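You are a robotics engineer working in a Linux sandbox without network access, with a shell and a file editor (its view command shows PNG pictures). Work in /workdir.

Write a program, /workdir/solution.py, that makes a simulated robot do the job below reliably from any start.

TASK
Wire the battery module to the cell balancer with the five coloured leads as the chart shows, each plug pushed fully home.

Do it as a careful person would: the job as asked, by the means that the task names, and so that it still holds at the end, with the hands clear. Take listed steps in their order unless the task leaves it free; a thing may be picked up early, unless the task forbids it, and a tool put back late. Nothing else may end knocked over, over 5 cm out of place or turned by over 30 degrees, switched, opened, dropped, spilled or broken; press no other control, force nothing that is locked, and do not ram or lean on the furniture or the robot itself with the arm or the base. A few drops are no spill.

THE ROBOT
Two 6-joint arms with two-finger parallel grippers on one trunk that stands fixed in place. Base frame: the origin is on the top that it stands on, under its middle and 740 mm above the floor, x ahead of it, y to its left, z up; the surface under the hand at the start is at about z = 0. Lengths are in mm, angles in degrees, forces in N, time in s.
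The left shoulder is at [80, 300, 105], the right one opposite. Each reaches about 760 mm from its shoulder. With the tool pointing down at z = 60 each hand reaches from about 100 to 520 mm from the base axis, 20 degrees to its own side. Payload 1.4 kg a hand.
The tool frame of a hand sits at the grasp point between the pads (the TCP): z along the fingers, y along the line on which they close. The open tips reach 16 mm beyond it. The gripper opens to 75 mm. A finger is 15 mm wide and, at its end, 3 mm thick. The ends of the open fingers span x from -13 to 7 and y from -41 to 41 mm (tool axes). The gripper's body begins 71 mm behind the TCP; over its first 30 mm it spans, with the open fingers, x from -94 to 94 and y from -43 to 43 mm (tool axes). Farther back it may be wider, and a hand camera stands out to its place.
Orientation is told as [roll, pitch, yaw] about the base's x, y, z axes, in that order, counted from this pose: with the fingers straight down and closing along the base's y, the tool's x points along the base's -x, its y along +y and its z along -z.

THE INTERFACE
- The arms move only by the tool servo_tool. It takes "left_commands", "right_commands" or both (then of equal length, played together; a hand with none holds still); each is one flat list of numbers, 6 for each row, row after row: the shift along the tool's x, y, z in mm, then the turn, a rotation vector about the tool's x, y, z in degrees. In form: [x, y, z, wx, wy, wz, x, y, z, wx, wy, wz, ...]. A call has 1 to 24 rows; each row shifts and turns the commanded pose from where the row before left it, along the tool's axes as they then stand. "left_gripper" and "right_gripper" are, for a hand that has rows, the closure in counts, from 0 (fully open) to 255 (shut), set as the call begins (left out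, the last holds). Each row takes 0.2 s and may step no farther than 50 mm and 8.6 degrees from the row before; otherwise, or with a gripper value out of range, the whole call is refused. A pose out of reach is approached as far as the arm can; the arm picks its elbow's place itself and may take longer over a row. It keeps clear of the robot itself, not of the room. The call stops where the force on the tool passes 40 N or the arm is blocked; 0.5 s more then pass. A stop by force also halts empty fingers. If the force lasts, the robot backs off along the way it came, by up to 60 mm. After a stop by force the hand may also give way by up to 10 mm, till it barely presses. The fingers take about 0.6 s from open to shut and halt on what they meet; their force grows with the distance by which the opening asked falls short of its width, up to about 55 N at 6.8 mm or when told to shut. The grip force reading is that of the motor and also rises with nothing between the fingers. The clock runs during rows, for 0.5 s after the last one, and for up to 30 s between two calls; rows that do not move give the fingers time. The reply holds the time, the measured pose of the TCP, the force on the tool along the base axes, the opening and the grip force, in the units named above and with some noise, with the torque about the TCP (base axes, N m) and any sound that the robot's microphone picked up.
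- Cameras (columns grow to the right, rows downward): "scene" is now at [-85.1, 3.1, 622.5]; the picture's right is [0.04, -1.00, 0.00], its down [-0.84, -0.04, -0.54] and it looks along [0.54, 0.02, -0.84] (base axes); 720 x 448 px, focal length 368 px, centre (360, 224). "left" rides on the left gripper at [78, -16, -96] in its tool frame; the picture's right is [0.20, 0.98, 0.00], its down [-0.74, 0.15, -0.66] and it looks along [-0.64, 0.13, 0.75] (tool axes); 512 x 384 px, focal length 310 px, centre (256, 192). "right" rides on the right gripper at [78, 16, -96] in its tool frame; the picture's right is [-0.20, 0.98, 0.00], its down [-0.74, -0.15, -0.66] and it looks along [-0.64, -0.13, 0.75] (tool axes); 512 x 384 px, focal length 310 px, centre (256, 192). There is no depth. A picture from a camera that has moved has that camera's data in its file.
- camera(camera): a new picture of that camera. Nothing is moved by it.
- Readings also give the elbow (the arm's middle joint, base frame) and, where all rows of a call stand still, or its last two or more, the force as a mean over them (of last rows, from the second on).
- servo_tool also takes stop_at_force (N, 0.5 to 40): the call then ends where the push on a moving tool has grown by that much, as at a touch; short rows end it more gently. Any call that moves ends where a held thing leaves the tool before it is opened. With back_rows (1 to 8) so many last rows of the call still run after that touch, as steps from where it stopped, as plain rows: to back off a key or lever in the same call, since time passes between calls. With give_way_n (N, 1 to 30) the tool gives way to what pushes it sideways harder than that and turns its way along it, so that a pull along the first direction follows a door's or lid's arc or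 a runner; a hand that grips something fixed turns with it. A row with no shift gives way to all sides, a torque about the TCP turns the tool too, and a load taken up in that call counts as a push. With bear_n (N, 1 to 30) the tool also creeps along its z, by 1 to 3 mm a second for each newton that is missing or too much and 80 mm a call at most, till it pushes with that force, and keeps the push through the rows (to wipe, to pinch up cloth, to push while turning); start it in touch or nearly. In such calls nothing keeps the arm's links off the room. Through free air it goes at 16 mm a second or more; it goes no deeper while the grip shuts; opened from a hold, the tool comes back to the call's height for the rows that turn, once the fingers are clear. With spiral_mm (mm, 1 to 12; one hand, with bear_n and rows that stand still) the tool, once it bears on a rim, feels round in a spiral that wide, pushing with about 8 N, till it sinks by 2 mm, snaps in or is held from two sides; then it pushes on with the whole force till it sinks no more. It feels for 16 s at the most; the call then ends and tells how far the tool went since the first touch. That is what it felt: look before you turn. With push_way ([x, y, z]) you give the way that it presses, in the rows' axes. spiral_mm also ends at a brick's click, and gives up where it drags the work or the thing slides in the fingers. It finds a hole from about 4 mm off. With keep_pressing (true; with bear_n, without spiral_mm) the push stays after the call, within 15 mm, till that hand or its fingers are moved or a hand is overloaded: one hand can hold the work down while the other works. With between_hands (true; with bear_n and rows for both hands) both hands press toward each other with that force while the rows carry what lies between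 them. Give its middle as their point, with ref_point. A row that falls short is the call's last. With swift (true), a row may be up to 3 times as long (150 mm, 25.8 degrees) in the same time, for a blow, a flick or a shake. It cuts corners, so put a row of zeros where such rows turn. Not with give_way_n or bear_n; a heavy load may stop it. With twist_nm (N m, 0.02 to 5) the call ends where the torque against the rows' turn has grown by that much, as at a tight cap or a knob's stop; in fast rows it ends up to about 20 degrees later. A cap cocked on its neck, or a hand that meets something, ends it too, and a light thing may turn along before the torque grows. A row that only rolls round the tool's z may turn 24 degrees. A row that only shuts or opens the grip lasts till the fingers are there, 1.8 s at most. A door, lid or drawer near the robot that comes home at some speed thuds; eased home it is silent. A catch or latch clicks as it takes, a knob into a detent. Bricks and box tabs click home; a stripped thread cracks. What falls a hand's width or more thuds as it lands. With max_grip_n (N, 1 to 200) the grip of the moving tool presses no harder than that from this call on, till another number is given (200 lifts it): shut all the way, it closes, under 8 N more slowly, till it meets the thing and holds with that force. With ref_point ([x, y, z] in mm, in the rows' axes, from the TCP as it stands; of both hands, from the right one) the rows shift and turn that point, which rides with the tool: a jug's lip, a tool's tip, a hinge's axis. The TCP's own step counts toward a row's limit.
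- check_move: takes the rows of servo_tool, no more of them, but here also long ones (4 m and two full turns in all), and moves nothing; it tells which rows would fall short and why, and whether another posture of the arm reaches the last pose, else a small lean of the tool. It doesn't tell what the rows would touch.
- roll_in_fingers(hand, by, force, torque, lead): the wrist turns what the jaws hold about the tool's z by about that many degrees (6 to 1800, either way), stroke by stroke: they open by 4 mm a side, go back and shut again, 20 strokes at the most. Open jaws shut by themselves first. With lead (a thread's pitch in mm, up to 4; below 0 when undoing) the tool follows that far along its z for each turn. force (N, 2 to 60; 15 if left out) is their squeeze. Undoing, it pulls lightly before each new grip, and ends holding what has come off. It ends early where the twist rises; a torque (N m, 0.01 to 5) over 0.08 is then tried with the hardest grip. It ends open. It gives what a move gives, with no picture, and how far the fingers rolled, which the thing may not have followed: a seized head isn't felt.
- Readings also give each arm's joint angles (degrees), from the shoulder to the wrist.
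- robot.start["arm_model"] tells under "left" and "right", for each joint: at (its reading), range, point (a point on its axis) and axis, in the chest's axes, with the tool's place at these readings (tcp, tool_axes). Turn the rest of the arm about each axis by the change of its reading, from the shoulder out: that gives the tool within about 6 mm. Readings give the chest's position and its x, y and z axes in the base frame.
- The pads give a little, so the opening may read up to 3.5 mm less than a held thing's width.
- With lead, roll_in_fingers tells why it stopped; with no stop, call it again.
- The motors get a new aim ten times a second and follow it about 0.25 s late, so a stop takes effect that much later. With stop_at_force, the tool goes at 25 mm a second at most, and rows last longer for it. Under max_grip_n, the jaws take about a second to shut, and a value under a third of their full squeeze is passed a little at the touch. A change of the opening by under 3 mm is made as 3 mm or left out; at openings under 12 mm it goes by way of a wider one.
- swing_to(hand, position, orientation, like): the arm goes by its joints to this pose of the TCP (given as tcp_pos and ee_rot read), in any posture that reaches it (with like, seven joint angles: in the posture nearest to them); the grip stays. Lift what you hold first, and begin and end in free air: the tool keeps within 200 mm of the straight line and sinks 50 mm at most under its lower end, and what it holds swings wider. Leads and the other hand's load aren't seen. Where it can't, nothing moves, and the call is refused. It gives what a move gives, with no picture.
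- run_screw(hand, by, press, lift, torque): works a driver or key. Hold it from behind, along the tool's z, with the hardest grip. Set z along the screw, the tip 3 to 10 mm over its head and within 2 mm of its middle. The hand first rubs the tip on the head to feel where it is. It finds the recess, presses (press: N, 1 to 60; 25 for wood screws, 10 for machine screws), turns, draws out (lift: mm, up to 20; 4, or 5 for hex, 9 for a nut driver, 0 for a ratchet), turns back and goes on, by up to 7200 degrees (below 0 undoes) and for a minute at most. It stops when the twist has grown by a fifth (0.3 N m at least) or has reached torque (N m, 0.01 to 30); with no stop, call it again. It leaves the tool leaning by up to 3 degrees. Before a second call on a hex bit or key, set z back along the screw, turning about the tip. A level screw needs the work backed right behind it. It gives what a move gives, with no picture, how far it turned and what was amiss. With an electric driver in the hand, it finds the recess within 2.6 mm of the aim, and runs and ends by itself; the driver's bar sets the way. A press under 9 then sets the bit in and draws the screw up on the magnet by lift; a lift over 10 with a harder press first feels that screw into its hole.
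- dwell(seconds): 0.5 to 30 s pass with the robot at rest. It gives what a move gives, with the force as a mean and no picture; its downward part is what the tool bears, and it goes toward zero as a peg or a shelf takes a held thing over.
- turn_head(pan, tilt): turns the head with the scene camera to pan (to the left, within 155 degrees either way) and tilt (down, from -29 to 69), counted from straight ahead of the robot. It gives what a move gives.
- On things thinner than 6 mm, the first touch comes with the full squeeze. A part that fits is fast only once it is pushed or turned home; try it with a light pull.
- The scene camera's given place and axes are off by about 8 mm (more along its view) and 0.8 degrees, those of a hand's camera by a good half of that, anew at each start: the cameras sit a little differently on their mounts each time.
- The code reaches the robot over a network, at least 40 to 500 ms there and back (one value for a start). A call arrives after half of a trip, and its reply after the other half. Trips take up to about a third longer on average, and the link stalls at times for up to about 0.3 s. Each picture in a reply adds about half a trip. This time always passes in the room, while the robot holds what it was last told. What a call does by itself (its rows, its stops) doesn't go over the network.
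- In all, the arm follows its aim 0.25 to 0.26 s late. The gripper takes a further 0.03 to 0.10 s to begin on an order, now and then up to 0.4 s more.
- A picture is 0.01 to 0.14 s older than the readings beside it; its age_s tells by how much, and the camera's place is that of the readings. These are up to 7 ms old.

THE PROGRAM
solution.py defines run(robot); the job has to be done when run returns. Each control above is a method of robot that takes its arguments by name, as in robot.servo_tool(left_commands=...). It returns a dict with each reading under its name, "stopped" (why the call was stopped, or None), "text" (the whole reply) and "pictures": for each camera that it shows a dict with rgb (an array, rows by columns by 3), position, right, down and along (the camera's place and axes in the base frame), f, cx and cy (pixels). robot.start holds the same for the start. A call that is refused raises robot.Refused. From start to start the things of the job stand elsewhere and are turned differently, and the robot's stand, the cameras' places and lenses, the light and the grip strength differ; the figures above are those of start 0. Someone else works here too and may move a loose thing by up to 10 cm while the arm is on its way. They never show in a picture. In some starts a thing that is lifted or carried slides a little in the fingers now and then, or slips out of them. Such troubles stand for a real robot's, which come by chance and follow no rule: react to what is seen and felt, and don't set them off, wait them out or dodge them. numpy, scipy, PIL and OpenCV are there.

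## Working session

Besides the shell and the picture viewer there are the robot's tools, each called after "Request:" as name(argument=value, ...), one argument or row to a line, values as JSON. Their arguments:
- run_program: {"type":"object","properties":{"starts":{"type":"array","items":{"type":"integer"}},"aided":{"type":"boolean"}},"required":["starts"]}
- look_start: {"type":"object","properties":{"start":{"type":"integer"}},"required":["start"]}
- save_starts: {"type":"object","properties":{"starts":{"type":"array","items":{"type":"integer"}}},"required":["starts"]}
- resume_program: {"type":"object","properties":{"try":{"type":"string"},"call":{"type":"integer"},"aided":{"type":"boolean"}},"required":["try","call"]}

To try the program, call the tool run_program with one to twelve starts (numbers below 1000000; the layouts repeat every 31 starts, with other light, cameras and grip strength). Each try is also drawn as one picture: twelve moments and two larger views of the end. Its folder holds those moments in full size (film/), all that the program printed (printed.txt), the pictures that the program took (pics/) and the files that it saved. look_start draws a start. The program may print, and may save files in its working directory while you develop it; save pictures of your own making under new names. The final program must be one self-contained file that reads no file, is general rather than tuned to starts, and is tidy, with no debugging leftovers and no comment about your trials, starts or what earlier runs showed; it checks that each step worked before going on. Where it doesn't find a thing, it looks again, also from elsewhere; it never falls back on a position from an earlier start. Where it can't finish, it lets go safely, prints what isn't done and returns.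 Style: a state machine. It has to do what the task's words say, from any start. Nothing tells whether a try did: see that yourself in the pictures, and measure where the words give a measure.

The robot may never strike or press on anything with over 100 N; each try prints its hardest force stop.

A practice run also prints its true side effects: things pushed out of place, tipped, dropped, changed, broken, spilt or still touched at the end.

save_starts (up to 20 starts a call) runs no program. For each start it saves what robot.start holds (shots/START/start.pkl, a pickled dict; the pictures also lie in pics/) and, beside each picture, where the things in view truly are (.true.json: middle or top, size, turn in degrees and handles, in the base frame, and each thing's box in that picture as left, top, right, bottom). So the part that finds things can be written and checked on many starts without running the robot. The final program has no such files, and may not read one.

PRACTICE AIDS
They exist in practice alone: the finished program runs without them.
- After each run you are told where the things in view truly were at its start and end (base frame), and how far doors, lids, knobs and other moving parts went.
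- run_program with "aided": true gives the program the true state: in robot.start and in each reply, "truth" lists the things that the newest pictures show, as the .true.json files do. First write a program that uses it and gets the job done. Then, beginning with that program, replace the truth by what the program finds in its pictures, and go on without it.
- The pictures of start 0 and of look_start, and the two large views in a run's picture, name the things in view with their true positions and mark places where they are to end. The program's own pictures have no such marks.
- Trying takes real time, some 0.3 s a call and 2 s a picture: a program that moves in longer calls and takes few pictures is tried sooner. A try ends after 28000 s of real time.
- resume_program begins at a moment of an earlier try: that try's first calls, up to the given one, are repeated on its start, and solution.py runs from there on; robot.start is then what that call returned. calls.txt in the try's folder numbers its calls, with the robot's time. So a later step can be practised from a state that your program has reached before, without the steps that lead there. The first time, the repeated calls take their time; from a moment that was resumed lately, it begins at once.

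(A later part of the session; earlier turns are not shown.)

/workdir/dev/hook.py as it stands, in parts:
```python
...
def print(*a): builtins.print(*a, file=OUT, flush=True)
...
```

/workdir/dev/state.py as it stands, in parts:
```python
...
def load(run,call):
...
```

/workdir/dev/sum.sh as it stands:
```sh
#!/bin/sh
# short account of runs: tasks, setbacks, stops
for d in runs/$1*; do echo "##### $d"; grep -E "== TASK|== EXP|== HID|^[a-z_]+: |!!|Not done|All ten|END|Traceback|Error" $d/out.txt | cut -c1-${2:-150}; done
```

```bash
cd /workdir && f() { grep -B$3 -A${4:-2} -m1 "$2" runs/$1/out.txt | grep -vE "REJ|girth" | sed -E 's/ +/ /g; s/\[ /[/g' | cut -c1-175; echo ----; }; f 023_start86 "!! stop" 22 4; f 023_start80 "slid off" 34; f 023_start72 "has slipped" 26 0;  f 023_start84 "has slipped" 18 0
```

```text
 fit[494] balancer n=78 hits=0.78 ok d=[-0.2 0.1 -0.5] [0. 0.1 0. ]
 looked tip [-14. -0.6 -0.1] true [-11. -1. -0.5] p-1 h0
 creep err [-0.4 -0.1 -0.7] tip [-9.4 -0.1 -0.4] true [-6. -0.5 -0.5] p-1 h1
 fit[496] balancer n=79 hits=0.82 ok d=[0.1 -0.1 -0.1] [0. -0. 0.]
 looked tip [-8.8 -0.2 -0.3] true [-6. -0.5 -0.5] p-1 h1
 creep err [1.2 -0.5 0.5] tip [-2.8 -0.5 0.8] true [-1. -0.5 0.5] p-1 h1
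 creep err [-2.3 0.3 0. ] tip [5.7 0.3 0.3] true [8. 0.5 -0.5] p-1 h1
 push (4, 0, 0) tip [10.3 -0.9 0.8] true [11. 1. -0.5] p-1 h2 F [-6.7, 0.2, -0.9] bend [-3.1 1.6]
 push (10, 0, 0) tip [13.3 -1.7 1.6] true [13. 1. -0.5] p-1 h2 F [-17.3, -1.3, 1.0] bend [-8.3 4.8]
 !! stop stopped in row 4 (right hand): the force on the tool passed its limit at 40 N (the readings are from after the
enter: the arm was stopped
[501] t=875.5 recover
[502] t=876.7 let_go
The blue plug hasn't snapped into the balancer yet.
----
 creep err [0.2 0.1 -0.2] 
 creep err [-0. 0.5 6.3] 
 tip [-60.1 8.5 -32.4] true [-62.9 6.8 -33.5] p-1 h10 w 10.8 [0. 0. 0.] [0. 0.]
[86] t=155.8 lift
 move n=5 at [338.2 222.3 86.9] err [0.4 0.1 2. ] 
[87] t=157.7 carry
 move n=2 at [356.8 220.1 70.1] err [0.6 -2.9 -16.1] 
 move n=2 at [384.9 221.1 70. ] err [1. -3.2 -15.2] 
 move n=1 at [389.9 223.7 74.5] err [0.7 -0.7 -10.6] 
 fit[91] module n=157 hits=0.92 ok d=[0.5 0.3 0. ] [0.2 -0. -0.1]
 looked tip [-20.3 -1.2 24.1] true [-22.7 -1.5 23.5] p1 h0
 tip [-20.3 -1.2 24.1] true [-22.7 -1.5 23.5] p1 h0 w 10.4 [-0.3 -0.1 0.2] [0.1 -0.1]
[91] t=161.6 enter
 move n=5 at [392.4 223.1 44.5] err [-1.1 -1.7 -5.7] tip [-17.2 -1.8 -5.6] true [-19.7 -2.8 -5. ] p-0 h0
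 fit[93] module n=114 hits=0.92 ok d=[-0.3 -0.1 -0.8] [-0. 0. 0.1]
 looked tip [-16.9 -1.7 -4.9] true [-19.7 -2.8 -5. ] p-0 h0
 creep err [1. -0.1 3.7] tip [-8.1 -0.1 4. ] true [-10.5 -0.5 4. ] p-0 h0
 fit[95] module n=137 hits=0.91 ok d=[-0.3 0.2 -0.7] [-0. 0. 0.1]
 looked tip [-7.5 -0.5 4.9] true [-10.5 -0.5 4. ] p-0 h0
 creep err [-1.3 -1.1 -1.3] tip [-5.3 -1. -1. ] true [-8.6 -1.7 -1. ] p-0 h0
 creep err [-5.1 2.8 0.9] tip [3.1 3.2 1.2] true [-0.2 3. 0.5] p1 h1
 push (4, 0, 0) tip [5.4 3.3 -3.2] true [-0. 5. -4.5] p1 h1 F [-9.5, -7.3, 0.4] bend [-3.8 2.9]
 push (10, 0, 0) tip [11.7 0. -2.4] true [-0. 5. -3.5] p1 h1 F [-13.6, -7.9, -0.9] bend [-8.8 6.9]
 feel (0, 0.3) True tip [11.7 0. -2.4] true [-0. 5. -3.5] p1 h1
[99] t=171.9 push_home
 push (15, 0, 0) tip [14.8 -2.2 -1.5] true [-0.1 4. -3.5] p1 h1 F [-14.5, 2.9, 2.5] bend [-10.1 10.1]
 push (20, 0, 0) tip [20.2 -3.8 -0.9] true [-0.1 4. -3.5] p1 h1 F [-21.8, -3.0, 1.2] bend [-13.8 13.4]
 push (24, 0, 0) tip [16.3 -3. -0.4] true [-0.1 4.5 -3.5] p1 h2 F [-26.2, 0.0, 3.6] bend [-18.6 15.8]
 push (27, 0, 0) tip [19.1 -1.3 3.5] true [-0.1 5.5 -4.1] p-4 h2 F [-23.9, 4.7, 1.7] bend [-20. 17.9]
 push (30, 0, 0) tip [24.2 -5.4 -2.2] true [-0.1 6. -4.1] p-4 h3 F [-27.3, 1.3, 2.7] bend [-20.5 20.3]
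 push (32, 0, 0) tip [30.2 -5.4 -9.1] true [-0.5 8.7 -4. ] p-19 h5 F [-20.0, 12.7, 0.5] bend [-17.2 21.5]
push_home: the pin has slid off the socket
[105] t=178.3 recover
[106] t=180.4 set_down
----
 fit[90] module n=182 hits=0.85 ok d=[-1.8 0.2 -0.9] [-0.1 0.1 0.2]
 looked tip [-18.4 1.1 41.8] true [-20. 1. 40.] p-0 h0
 tip [-18.4 1.1 41.8] true [-20. 1. 40.] p-0 h0 w 10.3 [0.7 0.1 0.2] [-0.3 -0. ]
[90] t=179.9 enter
 move n=6 at [362.6 146.3 56.7] err [-0.2 3.7 6.2] tip [-16.2 3.9 7. ] true [-20. 5. 5.] p-0 h0
 fit[92] module n=146 hits=0.89 ok d=[2.7 -1.3 0.3] [0.1 0.1 -0.2]
 looked tip [-20.7 4.9 11.1] true [-20. 5. 5.] p-0 h0
 creep err [1.8 1.2 0.8] tip [-7.2 1.2 1.1] true [-7.1 1.5 -3.9] p4 h1
 fit[94] module n=132 hits=0.94 ok d=[0.1 -0.1 -0.3] [0. -0. 0.]
enter: the plug has slipped in the fingers
----
 fit[196] balancer n=158 hits=0.82 ok d=[-0.6 -2.4 -3.1] [-0.3 0.5 0.1]
 looked tip [-20.3 2. 38. ] true [-24. 3. 38.] p-0 h0
 tip [-20.3 2. 38. ] true [-24. 3. 38.] p-0 h0 w 10.5 [-1. -0.1 -0. ] [1.1 0.1]
[196] t=344.3 enter
 move n=6 at [366. -97. 49.8] err [0.7 1.3 0.7] tip [-15.3 1.3 1.1] true [-18. 1. 1.5] p-1 h0
 fit[198] balancer n=124 hits=0.76 ok d=[-0.3 0.4 -0.6] [0. 0.2 0.1]
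 looked tip [-15.2 1. 1.7] true [-18. 2. 1.5] p-1 h0
 creep err [0.2 0.2 0.1] tip [-8.8 0.2 0.4] true [-12. 1. -1.] p-0 h0
 fit[200] balancer n=121 hits=0.73 ok d=[-0. -0. 0.1] [0. 0.1 0. ]
enter: the plug has slipped in the fingers
----
```

Request:
run_program(
  starts=[82,87,88,89,90,91,92,81],
  aided=true,
)

```text
start 82: the program ran to its end; ended at 895 s after 480 calls; force stops 0; side effects: none; picture: runs/024_start82/film.png
truly, at the start (base frame, mm): black balance lead middle [236.0, 74.0, 2.0]; black banana plug middle [328.0, 134.0, 6.0], turned -76.0 degrees; black banana plug middle [345.0, 66.0, 6.0], turned -76.0 degrees; white balance lead middle [202.0, -111.0, 4.0]; white banana plug middle [311.0, -103.0, 6.0], turned -100.0 degrees; white banana plug middle [295.0, -169.0, 6.0], turned -108.0 degrees; yellow balance lead middle [304.0, 284.0, 2.0]; yellow banana plug middle [414.0, 291.0, 6.0], turned -105.0 degrees; yellow banana plug middle [396.0, 224.0, 6.0], turned -105.0 degrees; blue balance lead middle [308.0, -286.0, 2.0]; blue banana plug middle [418.0, -292.0, 6.0], turned -112.0 degrees; blue banana plug middle [392.0, -357.0, 6.0], turned -112.0 degrees; red balance lead middle [234.0, -37.0, 2.0]; red banana plug middle [333.0, 10.0, 6.0], turned -83.0 degrees; red banana plug middle [341.0, -59.0, 6.0], turned -84.0 degrees; tapped module middle [478.0, 82.0, 57.0], turned -95.0 degrees
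truly, at the end (base frame, mm): black balance lead middle [323.0, 45.0, 19.0]; black banana plug middle [406.0, 156.0, 40.0], turned -94.0 degrees; black banana plug middle [410.0, -70.0, 40.0], turned -90.0 degrees; white balance lead middle [321.0, 7.0, 20.0]; white banana plug middle [404.0, 122.0, 40.0], turned -94.0 degrees; white banana plug middle [410.0, -104.0, 40.0], turned -90.0 degrees; yellow balance lead middle [327.0, -20.0, 31.0]; yellow banana plug middle [410.0, -138.0, 40.0], turned -90.0 degrees; yellow banana plug middle [401.0, 88.0, 40.0], turned -94.0 degrees; blue balance lead middle [329.0, -54.0, 29.0]; blue banana plug middle [410.0, -172.0, 40.0], turned -90.0 degrees; blue banana plug middle [398.0, 54.0, 40.0], turned -94.0 degrees; red balance lead middle [319.0, -93.0, 17.0]; red banana plug middle [396.0, 20.0, 40.0], turned -94.0 degrees; red banana plug middle [410.0, -206.0, 40.0], turned -90.0 degrees
seated 10 setbacks 1

start 87: the program ran to its end; ended at 926 s after 504 calls; force stops 0; side effects: none; picture: runs/024_start87/film.png
truly, at the start (base frame, mm): black balance lead middle [229.0, 150.0, 2.0]; black banana plug middle [336.0, 178.0, 6.0], turned -94.0 degrees; black banana plug middle [331.0, 108.0, 6.0], turned -94.0 degrees; white balance lead middle [186.0, -85.0, 3.0]; white banana plug middle [286.0, -60.0, 6.0], turned -99.0 degrees; white banana plug middle [292.0, -122.0, 6.0], turned -92.0 degrees; yellow balance lead middle [319.0, 333.0, 2.0]; yellow banana plug middle [429.0, 329.0, 6.0], turned -111.0 degrees; yellow banana plug middle [404.0, 264.0, 6.0], turned -111.0 degrees; blue balance lead middle [377.0, -220.0, 2.0]; blue banana plug middle [493.0, -208.0, 6.0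], turned -115.0 degrees; blue banana plug middle [464.0, -271.0, 6.0], turned -115.0 degrees; red balance lead middle [245.0, 0.0, 4.0]; red banana plug middle [337.0, 62.0, 6.0], turned -75.0 degrees; red banana plug middle [354.0, -6.0, 6.0], turned -75.0 degrees; tapped module middle [472.0, 124.0, 57.0], turned -93.0 degrees
truly, at the end (base frame, mm): black balance lead middle [317.0, 88.0, 19.0]; black banana plug middle [399.0, 196.0, 40.0], turned -93.0 degrees; black banana plug middle [410.0, -20.0, 40.0], turned -90.0 degrees; white balance lead middle [340.0, 69.0, 32.0]; white banana plug middle [410.0, -54.0, 40.0], turned -91.0 degrees; white banana plug middle [397.0, 162.0, 40.0], turned -93.0 degrees; yellow balance lead middle [326.0, 26.0, 32.0]; yellow banana plug middle [410.0, -88.0, 40.0], turned -90.0 degrees; yellow banana plug middle [396.0, 128.0, 40.0], turned -93.0 degrees; blue balance lead middle [327.0, -11.0, 29.0]; blue banana plug middle [410.0, -122.0, 40.0], turned -90.0 degrees; blue banana plug middle [394.0, 94.0, 40.0], turned -92.0 degrees; red balance lead middle [315.0, -49.0, 16.0]; red banana plug middle [392.0, 60.0, 40.0], turned -93.0 degrees; red banana plug middle [410.0, -156.0, 40.0], turned -90.0 degrees
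seated 10 setbacks 5

start 88: the program ran to its end; ended at 714 s after 441 calls; force stops 0; side effects: none; picture: runs/024_start88/film.png
truly, at the start (base frame, mm): black balance lead middle [207.0, 106.0, 3.0]; black banana plug middle [317.0, 109.0, 6.0], turned -107.0 degrees; black banana plug middle [296.0, 42.0, 6.0], turned -107.0 degrees; white balance lead middle [141.0, -99.0, 2.0]; white banana plug middle [237.0, -46.0, 6.0], turned -80.0 degrees; white banana plug middle [250.0, -115.0, 6.0], turned -80.0 degrees; yellow balance lead middle [277.0, 283.0, 2.0]; yellow banana plug middle [387.0, 287.0, 6.0], turned -107.0 degrees; yellow banana plug middle [367.0, 220.0, 6.0], turned -107.0 degrees; blue balance lead middle [241.0, -277.0, 2.0]; blue banana plug middle [344.0, -238.0, 6.0], turned -88.0 degrees; blue banana plug middle [346.0, -308.0, 6.0], turned -88.0 degrees; red balance lead middle [262.0, 65.0, 2.0]; red banana plug middle [372.0, 63.0, 6.0], turned -109.0 degrees; red banana plug middle [349.0, -3.0, 6.0], turned -109.0 degrees; tapped module middle [494.0, 76.0, 57.0], turned -93.0 degrees
truly, at the end (base frame, mm): black balance lead middle [330.0, 46.0, 18.0]; black banana plug middle [420.0, 148.0, 40.0], turned -93.0 degrees; black banana plug middle [410.0, -70.0, 40.0], turned -90.0 degrees; white balance lead middle [326.0, 6.0, 23.0]; white banana plug middle [418.0, 114.0, 40.0], turned -93.0 degrees; white banana plug middle [410.0, -104.0, 40.0], turned -90.0 degrees; yellow balance lead middle [335.0, -22.0, 33.0]; yellow banana plug middle [410.0, -138.0, 40.0], turned -90.0 degrees; yellow banana plug middle [417.0, 80.0, 40.0], turned -92.0 degrees; blue balance lead middle [336.0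, -57.0, 32.0]; blue banana plug middle [410.0, -172.0, 40.0], turned -90.0 degrees; blue banana plug middle [415.0, 46.0, 40.0], turned -92.0 degrees; red balance lead middle [344.0, -85.0, 26.0]; red banana plug middle [410.0, -206.0, 40.0], turned -90.0 degrees; red banana plug middle [413.0, 12.0, 40.0], turned -93.0 degrees
seated 10 setbacks 2

start 89: the program ran to its end; ended at 700 s after 424 calls; force stops 0; side effects: none; picture: runs/024_start89/film.png
truly, at the start (base frame, mm): black balance lead middle [209.0, 53.0, 2.0]; black banana plug middle [305.0, 108.0, 6.0], turned -79.0 degrees; black banana plug middle [318.0, 39.0, 6.0], turned -79.0 degrees; white balance lead middle [177.0, -88.0, 3.0]; white banana plug middle [285.0, -112.0, 6.0], turned -121.0 degrees; white banana plug middle [249.0, -172.0, 6.0], turned -121.0 degrees; yellow balance lead middle [206.0, 177.0, 2.0]; yellow banana plug middle [305.0, 225.0, 6.0], turned -83.0 degrees; yellow banana plug middle [314.0, 156.0, 6.0], turned -83.0 degrees; blue balance lead middle [245.0, -194.0, 2.0]; blue banana plug middle [352.0, -217.0, 6.0], turned -121.0 degrees; blue banana plug middle [316.0, -278.0, 6.0], turned -121.0 degrees; red balance lead middle [267.0, -63.0, 7.0]; red banana plug middle [364.0, -12.0, 6.0], turned -80.0 degrees; red banana plug middle [376.0, -81.0, 6.0], turned -80.0 degrees; tapped module middle [526.0, 81.0, 57.0], turned -77.0 degrees
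truly, at the end (base frame, mm): black balance lead middle [330.0, 32.0, 20.0]; black banana plug middle [435.0, 130.0, 40.0], turned -77.0 degrees; black banana plug middle [410.0, -70.0, 40.0], turned -90.0 degrees; white balance lead middle [354.0, -14.0, 32.0]; white banana plug middle [410.0, -104.0, 40.0], turned -90.0 degrees; white banana plug middle [443.0, 96.0, 40.0], turned -77.0 degrees; yellow balance lead middle [349.0, -33.0, 31.0]; yellow banana plug middle [410.0, -138.0, 40.0], turned -91.0 degrees; yellow banana plug middle [451.0, 63.0, 40.0], turned -77.0 degrees; blue balance lead middle [352.0, -66.0, 37.0]; blue banana plug middle [410.0, -172.0, 40.0], turned -90.0 degrees; blue banana plug middle [458.0, 30.0, 40.0], turned -78.0 degrees; red balance lead middle [348.0, -101.0, 20.0]; red banana plug middle [466.0, -3.0, 40.0], turned -77.0 degrees; red banana plug middle [410.0, -206.0, 40.0], turned -91.0 degrees
seated 10 setbacks 3

start 90: the program ran to its end; ended at 729 s after 422 calls; force stops 0; side effects: none; picture: runs/024_start90/film.png
truly, at the start (base frame, mm): black balance lead middle [251.0, 5.0, 2.0]; black banana plug middle [359.0, 28.0, 6.0], turned -97.0 degrees; black banana plug middle [351.0, -41.0, 6.0], turned -97.0 degrees; white balance lead middle [201.0, -287.0, 2.0]; white banana plug middle [275.0, -206.0, 6.0], turned -61.0 degrees; white banana plug middle [309.0, -267.0, 6.0], turned -61.0 degrees; yellow balance lead middle [314.0, 139.0, 2.0]; yellow banana plug middle [395.0, 214.0, 6.0], turned -66.0 degrees; yellow banana plug middle [423.0, 150.0, 6.0], turned -66.0 degrees; blue balance lead middle [281.0, -421.0, 2.0]; blue banana plug middle [380.0, -373.0, 6.0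], turned -83.0 degrees; blue banana plug middle [389.0, -442.0, 6.0], turned -83.0 degrees; red balance lead middle [271.0, -155.0, 2.0]; red banana plug middle [373.0, -125.0, 6.0], turned -86.0 degrees; red banana plug middle [378.0, -194.0, 6.0], turned -86.0 degrees; tapped module middle [497.0, -14.0, 57.0], turned -85.0 degrees
truly, at the end (base frame, mm): black balance lead middle [323.0, -63.0, 19.0]; black banana plug middle [414.0, 46.0, 40.0], turned -84.0 degrees; black banana plug middle [410.0, -170.0, 40.0], turned -91.0 degrees; white balance lead middle [342.0, -109.0, 30.0]; white banana plug middle [410.0, -204.0, 40.0], turned -91.0 degrees; white banana plug middle [417.0, 13.0, 40.0], turned -84.0 degrees; yellow balance lead middle [339.0, -127.0, 31.0]; yellow banana plug middle [410.0, -238.0, 40.0], turned -91.0 degrees; yellow banana plug middle [420.0, -21.0, 40.0], turned -84.0 degrees; blue balance lead middle [338.0, -157.0, 32.0]; blue banana plug middle [410.0, -272.0, 40.0], turned -90.0 degrees; blue banana plug middle [423.0, -55.0, 40.0], turned -85.0 degrees; red balance lead middle [331.0, -190.0, 19.0]; red banana plug middle [427.0, -89.0, 40.0], turned -84.0 degrees; red banana plug middle [410.0, -306.0, 40.0], turned -89.0 degrees
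seated 10 setbacks 2

start 91: the program ran to its end; ended at 386 s after 206 calls; force stops 0; side effects: bw white lead is still touched; picture: runs/024_start91/film.png
truly, at the start (base frame, mm): black balance lead middle [349.0, 252.0, 3.0]; black banana plug middle [447.0, 213.0, 6.0], turned -128.0 degrees; black banana plug middle [415.0, 162.0, 6.0], turned -132.0 degrees; white balance lead middle [203.0, 71.0, 2.0]; white banana plug middle [307.0, 37.0, 6.0], turned -127.0 degrees; white banana plug middle [266.0, -19.0, 6.0], turned -127.0 degrees; yellow balance lead middle [511.0, 359.0, 2.0]; yellow banana plug middle [592.0, 284.0, 6.0], turned -151.0 degrees; yellow banana plug middle [531.0, 251.0, 6.0], turned -151.0 degrees; blue balance lead middle [150.0, -45.0, 2.0]; blue banana plug middle [251.0, -88.0, 6.0], turned -132.0 degrees; blue banana plug middle [205.0, -140.0, 6.0], turned -132.0 degrees; red balance lead middle [298.0, 177.0, 2.0]; red banana plug middle [389.0, 117.0, 6.0], turned -141.0 degrees; red banana plug middle [334.0, 73.0, 6.0], turned -142.0 degrees; tapped module middle [568.0, 64.0, 57.0], turned -117.0 degrees
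truly, at the end (base frame, mm): black balance lead middle [383.0, 143.0, 20.0]; black banana plug middle [530.0, 159.0, 40.0], turned -117.0 degrees; black banana plug middle [382.0, 14.0, 40.0], turned -135.0 degrees; white balance lead middle [-229.0, 240.0, -13.0]; white banana plug middle [-93.0, 148.0, 6.0], turned -130.0 degrees; yellow balance lead middle [511.0, 359.0, 2.0]; yellow banana plug middle [592.0, 284.0, 6.0], turned -151.0 degrees; yellow banana plug middle [531.0, 251.0, 6.0], turned -151.0 degrees; blue balance lead middle [150.0, -45.0, 2.0]; blue banana plug middle [251.0, -88.0, 6.0], turned -132.0 degrees; blue banana plug middle [205.0, -140.0, 6.0], turned -132.0 degrees; red balance lead middle [315.0, 41.0, 19.0]; red banana plug middle [469.0, 38.0, 40.0], turned -117.0 degrees; red banana plug middle [286.0, -82.0, 40.0], turned -135.0 degrees
seated 4 setbacks 18

start 92: the program ran to its end; ended at 704 s after 436 calls; force stops 0; side effects: none; picture: runs/024_start92/film.png
truly, at the start (base frame, mm): black balance lead middle [245.0, 36.0, 3.0]; black banana plug middle [332.0, 107.0, 6.0], turned -70.0 degrees; black banana plug middle [353.0, 41.0, 6.0], turned -70.0 degrees; white balance lead middle [212.0, -99.0, 4.0]; white banana plug middle [321.0, -113.0, 6.0], turned -115.0 degrees; white banana plug middle [292.0, -176.0, 6.0], turned -117.0 degrees; yellow balance lead middle [328.0, 234.0, 2.0]; yellow banana plug middle [408.0, 309.0, 6.0], turned -65.0 degrees; yellow banana plug middle [437.0, 246.0, 6.0], turned -65.0 degrees; blue balance lead middle [337.0, -321.0, 2.0]; blue banana plug middle [444.0, -295.0, 6.0], turned -95.0 degrees; blue banana plug middle [438.0, -365.0,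 6.0], turned -95.0 degrees; red balance lead middle [239.0, -37.0, 3.0]; red banana plug middle [346.0, -3.0, 6.0], turned -85.0 degrees; red banana plug middle [341.0, -71.0, 6.0], turned -94.0 degrees; tapped module middle [468.0, 74.0, 57.0], turned -90.0 degrees
truly, at the end (base frame, mm): black balance lead middle [311.0, 36.0, 20.0]; black banana plug middle [390.0, 141.0, 40.0], turned -89.0 degrees; black banana plug middle [410.0, -70.0, 40.0], turned -90.0 degrees; white balance lead middle [310.0, -3.0, 22.0]; white banana plug middle [390.0, 107.0, 40.0], turned -89.0 degrees; white banana plug middle [410.0, -104.0, 40.0], turned -90.0 degrees; yellow balance lead middle [321.0, -32.0, 33.0]; yellow banana plug middle [410.0, -138.0, 40.0], turned -91.0 degrees; yellow banana plug middle [391.0, 73.0, 40.0], turned -89.0 degrees; blue balance lead middle [322.0, -64.0, 31.0]; blue banana plug middle [410.0, -172.0, 40.0], turned -90.0 degrees; blue banana plug middle [391.0, 39.0, 40.0], turned -90.0 degrees; red balance lead middle [324.0, -86.0, 28.0]; red banana plug middle [410.0, -206.0, 40.0], turned -61.0 degrees; red banana plug middle [391.0, 5.0, 40.0], turned 91.0 degrees
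seated 10 setbacks 3

start 81: the program ran to its end; ended at 613 s after 407 calls; force stops 0; side effects: none; picture: runs/024_start81/film.png
truly, at the start (base frame, mm): black balance lead middle [239.0, 98.0, 2.0]; black banana plug middle [348.0, 112.0, 6.0], turned -101.0 degrees; black banana plug middle [334.0, 44.0, 6.0], turned -101.0 degrees; white balance lead middle [226.0, -108.0, 4.0]; white banana plug middle [335.0, -123.0, 6.0], turned -117.0 degrees; white banana plug middle [303.0, -185.0, 6.0], turned -115.0 degrees; yellow balance lead middle [315.0, 202.0, 2.0]; yellow banana plug middle [373.0, 295.0, 6.0], turned -51.0 degrees; yellow banana plug middle [417.0, 241.0, 6.0], turned -51.0 degrees; blue balance lead middle [330.0, -290.0, 2.0]; blue banana plug middle [440.0, -279.0, 6.0], turned -102.0 degrees; blue banana plug middle [425.0, -347.0, 6.0], turned -102.0 degrees; red balance lead middle [240.0, -58.0, 2.0]; red banana plug middle [337.0, -8.0, 6.0], turned -81.0 degrees; red banana plug middle [350.0, -77.0, 6.0], turned -83.0 degrees; tapped module middle [520.0, 83.0, 57.0], turned -77.0 degrees
truly, at the end (base frame, mm): black balance lead middle [328.0, 27.0, 18.0]; black banana plug middle [429.0, 132.0, 40.0], turned -77.0 degrees; black banana plug middle [410.0, -70.0, 40.0], turned -90.0 degrees; white balance lead middle [331.0, -4.0, 22.0]; white banana plug middle [437.0, 99.0, 40.0], turned -77.0 degrees; white banana plug middle [410.0, -104.0, 40.0], turned -90.0 degrees; yellow balance lead middle [350.0, -34.0, 32.0]; yellow banana plug middle [410.0, -138.0, 40.0], turned -91.0 degrees; yellow banana plug middle [445.0, 66.0, 40.0], turned -77.0 degrees; blue balance lead middle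 [350.0, -67.0, 35.0]; blue banana plug middle [410.0, -172.0, 40.0], turned -90.0 degrees; blue banana plug middle [453.0, 33.0, 40.0], turned -77.0 degrees; red balance lead middle [346.0, -101.0, 18.0]; red banana plug middle [460.0, 0.0, 40.0], turned -77.0 degrees; red banana plug middle [410.0, -206.0, 40.0], turned -90.0 degrees
seated 10 setbacks 1
```

```bash
cd /workdir && sh dev/sum.sh 024_start91 150; python3 dev/film.py 024_start91
```

```text
##### runs/024_start91
  == TASK Plugg red cover 0.0 (402 116 6 h-45) left module lean -30 cost 115
  == TASK Plugg red cover 0.0 (334 54 6 h-75) left balancer lean 42 cost 43
  == HIDDEN white (304 -45 6 h-41)
  == TASK Plugg black cover 0.0 (455 211 6 h-38) left module lean -42 cost 39
  == HIDDEN white (305 -45 6 h-42)
  == TASK Plugg black cover 0.0 (421 151 6 h-52) left balancer lean -42 cost 60
  == TASK Drawi white cover 0.0 (206 25 6 h-24) left DRAW to (33 125 6 h-51) cost 1445
  == EXPECT (144 77 6 h-24) (213 13 6 h-36) [[0.0, -28.0, 0.0], [0.0, -28.0, 0.0]]
withdraw: row 17 steps farther than a row can; nothing moved
      !! r as the arm can: row 10 (row 10: joint 1 at its end (1 is at the shoulder); short by 34.0 mm and 7.0 degrees)
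withdraw: a pose is out of reach
withdraw: a pose is out of reach
withdraw: a pose is out of reach
withdraw: a pose is out of reach
withdraw: a pose is out of reach
withdraw: a pose is out of reach
withdraw: a pose is out of reach
withdraw: a pose is out of reach
withdraw: a pose is out of reach
withdraw: a pose is out of reach
withdraw: a pose is out of reach
withdraw: a pose is out of reach
withdraw: a pose is out of reach
withdraw: a pose is out of reach
withdraw: a pose is out of reach
withdraw: a pose is out of reach
Not done: white lead to the module, white lead to the balancer, yellow lead to the module, yellow lead to the balancer, blue lead to the module, blue 
END t 386.2 cpu 37 setbacks 18
```

View /workdir/runs/024_start91/film.png

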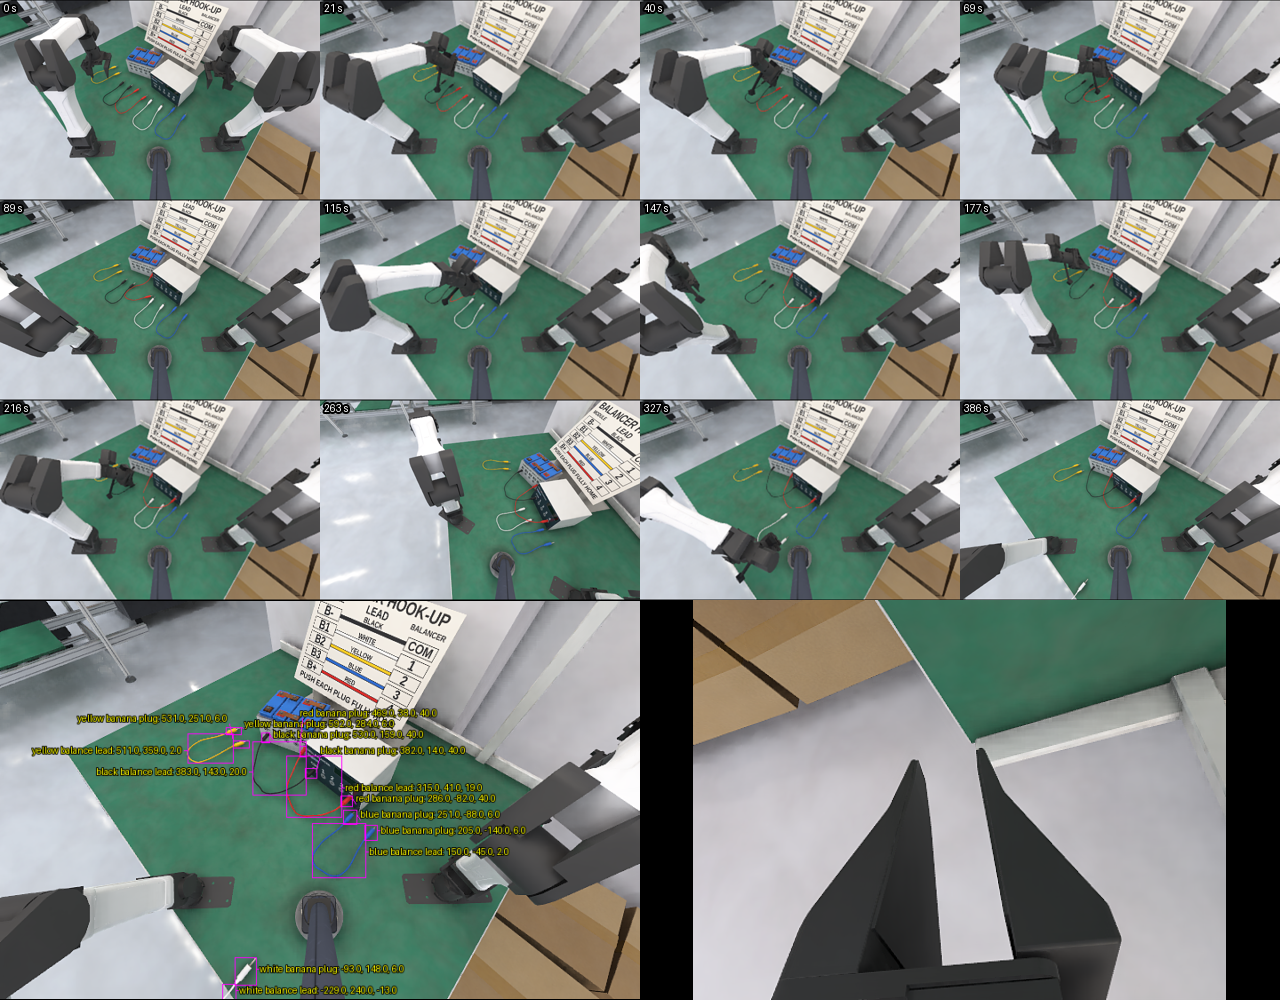

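```bash
cd /workdir && grep -A45 "Drawi white" runs/024_start91/out.txt | sed -E 's/ +/ /g; s/\[ /[/g' | cut -c1-150; sed -n 140,238p src/a_geometry.py; python3 - <<'EOF'
import pickle,numpy as np
L=pickle.load(open('/workdir/runs/024_start91/log.pkl','rb'))
for i in range(150,172): print(i,L[i][0],len(L[i][1].get('left_commands',[]))//6,L[i][2]['left_tcp_pos'],L[i][2]['left_joint angles'],L[i][2]['left_width'])
print([j['range'] for j in L[0][2]['arm_model']['left']['joints']] if 'joints' in L[0][2]['arm_model']['left'] else L[0][2]['arm_model']['left'].keys())
EOF
```

```text
 == TASK Drawi white cover 0.0 (206 25 6 h-24) left DRAW to (33 125 6 h-51) cost 1445
 == EXPECT (144 77 6 h-24) (213 13 6 h-36) [[0.0, -28.0, 0.0], [0.0, -28.0, 0.0]]
[157] t=298.3 draw_clear
 move n=18 at [202.1 26.9 58.5] err [1.7 0. -1.9] 
 move n=5 at [199.9 29.5 33. ] err [-0.5 2.7 -2.3] 
 creep err [0.3 -0.1 1.7] 
 creep err [-0. 0.3 8.1] 
 move n=2 at [199.1 29.5 24. ] err [-1.3 2.6 -3.3] 
 move n=2 at [176.7 43.3 24.8] err [-2. 3.6 -2.6] 
 move n=2 at [128.6 71.2 25.9] err [-0.2 1.7 -1.4] 
 move n=2 at [72.9 104.7 24.5] err [-0.4 2.1 -2.9] 
 move n=2 at [36.3 129.3 25. ] err [1.6 3.7 -2.4] 
 move n=2 at [28.4 129.2 21.6] err [-0.4 0.1 -0.8] 
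 move n=1 at [28.3 129.3 19.6] err [-0.5 0.2 2.2] 
[169] t=327.0 withdraw
 move n=4 at [31.8 134.5 92.8] err [-0.5 1.9 -2.2] 
withdraw: row 17 steps farther than a row can; nothing moved
[171] t=330.8 recover
 !! r as the arm can: row 10 (row 10: joint 1 at its end (1 is at the shoulder); short by 34.0 mm and 7.0 degrees)
[172] t=335.5 withdraw
withdraw: a pose is out of reach
[173] t=337.1 recover
[174] t=338.4 withdraw
withdraw: a pose is out of reach
[175] t=340.0 recover
[176] t=341.2 withdraw
withdraw: a pose is out of reach
[177] t=342.8 recover
[178] t=344.1 withdraw
withdraw: a pose is out of reach
[179] t=345.6 recover
[180] t=346.9 withdraw
withdraw: a pose is out of reach
[181] t=348.4 recover
[182] t=349.7 withdraw
withdraw: a pose is out of reach
[183] t=351.4 recover
[184] t=352.6 withdraw
withdraw: a pose is out of reach
[185] t=354.2 recover
[186] t=355.4 withdraw
withdraw: a pose is out of reach
[187] t=357.1 recover
[188] t=358.4 withdraw
withdraw: a pose is out of reach
[189] t=360.0 recover


def on_finger(points):
    """From a finger's own axes, which start at its tip, to the tool frame."""
    return np.asarray(points, float) @ turn(FINGER_SLANT * Y).T + FINGER_TIP


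def finger_points(width, side, breadth=FINGER_BREADTH, thickness=FINGER_THICKNESS):
    """Points on one finger in the tool frame, by station from the tip on."""
    return on_finger([[(-share * b, side * (width / 2 + t * (1 - 0.5 * share) * outer), -a)
                       for share in np.linspace(0, 1, 6) for outer in (0, 1)]
                      for a, t, b in zip(FINGER_STATIONS, thickness, breadth)])


def shell_points(low, high, step=9):
    """Points all over the outside of a block."""
    points = grid(*[np.linspace(a, b, int((b - a) / step) + 2) for a, b in zip(low, high)])
    return points[((points == low) | (points == high)).any(1)]


def plug_points(front=PIN):
    return grid((front, -BARREL - BOOT), (-PLUG_RADIUS, PLUG_RADIUS), (-PLUG_RADIUS, PLUG_RADIUS))


def tilted(angle, pivot=(GRIP_PLACE, 0, 0)):
    """A turn of a plug that lowers its pin."""
    return pose(pivot) @ pose(rotation=turn(angle * Y)) @ pose(-np.array(pivot))


def tilt_of(plug):
    return -np.arcsin(plug[2, 0])


def grip_on_plug(pitch, lean=0.0, width=2 * PLUG_RADIUS):
    """The tool in the frame of a lying plug: the fingertips beside the barrel and down on the table."""
    attitude, up = turn(lean * X) @ tool_attitude(pitch), turn(lean * X) @ Z
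    tips = np.vstack([finger_points(width, side)[0] for side in (-1, 1)]) @ attitude.T
    return pose((GRIP_PLACE - tips[:, 0].mean()) * X - (PLUG_RADIUS + tips[:, 2].min()) / up[2] * up, attitude)


@functools.cache
def hand_points(hand, width):
    """Points on the outside of a hand, in its tool frame."""
    hull = (FINGER_BREADTH[0] + 1.27 * np.minimum(FINGER_STATIONS, 70), FINGER_THICKNESS[0] + 0.22 * FINGER_STATIONS)
    fingers = [finger_points(width, side, *hull).reshape(-1, 3) for side in (-1, 1)]
    camera = CAMERA_MIDDLE * (1, -1 if hand == "left" else 1, 1)
    return np.vstack([*fingers, shell_points(camera - CAMERA_HALF, camera + CAMERA_HALF), shell_points(*BODY), shell_points(*WRIST, 16)])


class Chain:
    """Kinematics of one six-joint arm."""
    JOINTS = [0, 1, 3, 4, 5, 6]
    TURN_WEIGHT = np.array([1, 1, 1, 200, 200, 200.0])

    def __init__(self, start, hand):
        model, chest = start["arm_model"][hand], np.array(start["chest position"])
        self.rest = radians(model["at"])[self.JOINTS]
        self.limits = radians(model["range"])[self.JOINTS]
        self.points = np.array(model["point"])[self.JOINTS] + chest
        axes = np.array(model["axis"], float)[self.JOINTS]
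        self.axes = axes / norm(axes, axis=1, keepdims=True)
        self.tool = pose(model["tcp"] + chest, Rotation.from_matrix(np.transpose(model["tool_axes"])).as_matrix())

    def links(self, q):
        """The tool's pose, and a point and the axis of each joint."""
        rotation, shift = np.eye(3), np.zeros(3)
        points, axes = np.empty((6, 3)), np.empty((6, 3))
        for i in range(6):
            points[i], axes[i] = rotation @ self.points[i] + shift, rotation @ self.axes[i]
            rotation = rotation @ turn(self.axes[i] * (q[i] - self.rest[i]))
            shift = points[i] - rotation @ self.points[i]
        return pose(shift, rotation) @ self.tool, points, axes

    def forward(self, q):
        return self.links(q)[0]

    def jacobian(self, q, point=(0, 0, 0)):
        tool, points, axes = self.links(q)
        return np.vstack([np.cross(axes, apply(tool, point) - points).T, axes.T])

    def solve(self, target, seed=None, margin=0.0, offset=0.0):
        """Joint angles which, with the offset added, give a pose of the tool; None if it is out of reach."""
        if seed is None:
            bearing = bearing_of(apply(target, (0, 0, -180)) - self.points[0])
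            twist = np.arctan2(target[0, 1], target[1, 1]) + bearing
            seed = [-bearing, 0.3, 1.9, 0.7, np.pi / 2, wrapped(twist)]
        low, high = self.limits[:, 0] + margin, self.limits[:, 1] - margin
        q = np.clip(seed, low, high)
        for _ in range(25):
            tool = self.forward(q + offset)
            error = np.r_[target[:3, 3] - tool[:3, 3], turn_of(target[:3, :3] @ tool[:3, :3].T)] * self.TURN_WEIGHT
            if norm(error) < 0.03:
                return q
            jacobian = self.jacobian(q + offset) * self.TURN_WEIGHT[:, None]
            step = np.linalg.solve(jacobian.T @ jacobian + 25 * np.eye(6), jacobian.T @ error)
            q = np.clip(q + step * min(1, 0.5 / np.abs(step).max()), low, high)
        return None


150 servo_tool 20 [411.1, 142.5, 99.0] [23.3, 25.4, 0.0, 78.4, 66.0, 87.3, -2.8] 23.5Traceback (most recent call last):
  File "<stdin>", line 3, in <module>
KeyError: 'left_tcp_pos'
```

View /workdir/tmp/a.png

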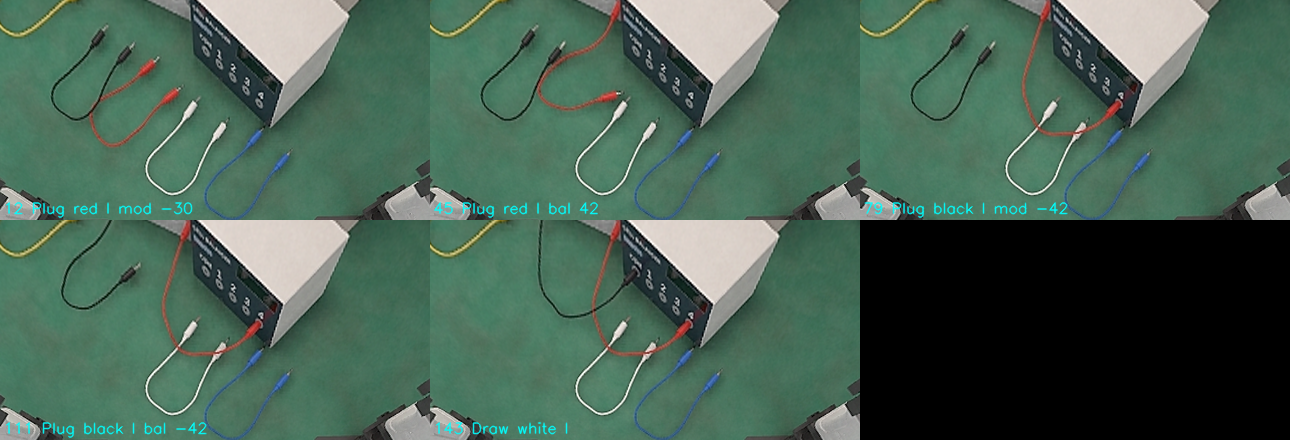

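```bash
cd /workdir && python3 - <<'EOF'
import pickle,numpy as np,glob
L=pickle.load(open('/workdir/runs/024_start91/log.pkl','rb'))
for i in range(157,175):
    r=L[i][2]
    if 'left_tcp_pos' in r: print(i,L[i][0],len(L[i][1].get('left_commands',[]))//6,r['left_tcp_pos'],r['left_joint angles'],r['left_width'])
print(L[0][2]['arm_model']['left']['range'])
# joint ranges used in good runs
Q=[]
for d in glob.glob('/workdir/runs/02[1-4]_*/log.pkl'):
    if '91' in d: continue
    L=pickle.load(open(d,'rb'))
    for n,k,r in L:
        for h,s in (('left',1),('right',-1)):
            if h+'_commands' in k: Q.append(np.array(r[h+'_joint angles'])*[s,1,1,1,1,1,s])
print(np.percentile(Q,[0,0.3,2,50,98,99.7,100],axis=0).round())
EOF
```

```text
157 servo_tool 0 [197.4, 484.4, 170.4] [-55.3, -21.6, 0.0, 112.5, 64.2, 87.4, 0.7] 23.5
158 servo_tool 23 [196.5, 23.9, 57.3] [67.5, -1.8, 0.0, 122.7, 38.4, 106.9, 41.3] 28.5
159 servo_tool 6 [194.3, 26.6, 31.8] [67.7, -0.2, 0.0, 127.2, 32.7, 107.0, 41.3] 28.5
160 servo_tool 5 [195.1, 23.8, 23.8] [67.9, 0.9, 0.0, 128.1, 30.3, 107.0, 41.3] 28.5
161 servo_tool 6 [194.6, 24.2, 17.2] [68.1, 1.4, 0.0, 129.4, 28.4, 107.4, 41.4] 28.5
162 servo_tool 4 [195.1, 23.5, 17.0] [68.2, 1.4, 0.0, 129.4, 28.1, 107.6, 41.3] 0.0
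163 servo_tool 3 [193.5, 26.6, 22.8] [67.9, 1.1, 0.0, 128.0, 31.2, 106.9, 41.3] 0.0
164 servo_tool 3 [170.9, 40.7, 23.7] [70.8, -4.1, 0.0, 132.7, 31.4, 106.4, 40.9] 0.0
165 servo_tool 3 [122.4, 69.5, 24.9] [79.8, -14.7, 0.0, 141.2, 33.4, 107.0, 41.9] 0.0
166 servo_tool 3 [66.4, 104.7, 23.5] [94.9, -24.8, 0.0, 147.5, 39.5, 109.0, 48.3] 0.0
167 servo_tool 3 [30.0, 130.9, 23.9] [109.2, -29.3, 0.0, 149.3, 45.6, 111.7, 56.5] 0.0
168 servo_tool 3 [22.2, 131.1, 20.5] [112.0, -29.0, 0.0, 150.1, 44.4, 112.2, 58.3] 0.0
169 servo_tool 2 [22.1, 131.2, 18.5] [111.9, -28.8, 0.0, 150.5, 43.8, 112.1, 58.2] 0.0
170 servo_tool 4 [26.0, 134.4, 18.6] [111.8, -28.9, 0.0, 150.5, 44.9, 112.7, 58.0] 22.8
171 servo_tool 5 [25.5, 136.3, 91.8] [111.4, -32.3, 0.0, 135.0, 63.8, 111.9, 57.8] 23.0
172 servo_tool 15 [-276.0, 240.8, 44.5] [172.6, 11.7, 0.0, 109.5, 46.2, 106.9, 52.0] 23.0
173 servo_tool 4 [-276.1, 240.9, 44.6] [172.6, 11.7, 0.0, 109.5, 46.2, 106.9, 52.0] 23.0
174 servo_tool 2 [-276.4, 240.9, 44.0] [172.6, 11.9, 0.0, 109.4, 46.1, 106.9, 52.0] 23.0
[[-148.0, 173.0], [-88.0, 118.0], [0.0, 0.0], [2.0, 175.0], [-88.0, 88.0], [2.0, 178.0], [-118.0, 118.0]]
[[ -82.  -41.    0.   16.  -32.   40. -114.]
 [ -78.  -33.    0.   30.  -27.   44. -110.]
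 [ -71.  -25.    0.   44.  -23.   61.  -78.]
 [  25.   15.    0.  109.   36.  122.    6.]
 [  72.   55.    0.  154.   71.  141.   74.]
 [  78.   62.    0.  159.   80.  145.  105.]
 [  82.   72.    0.  163.   87.  147.  112.]]
```

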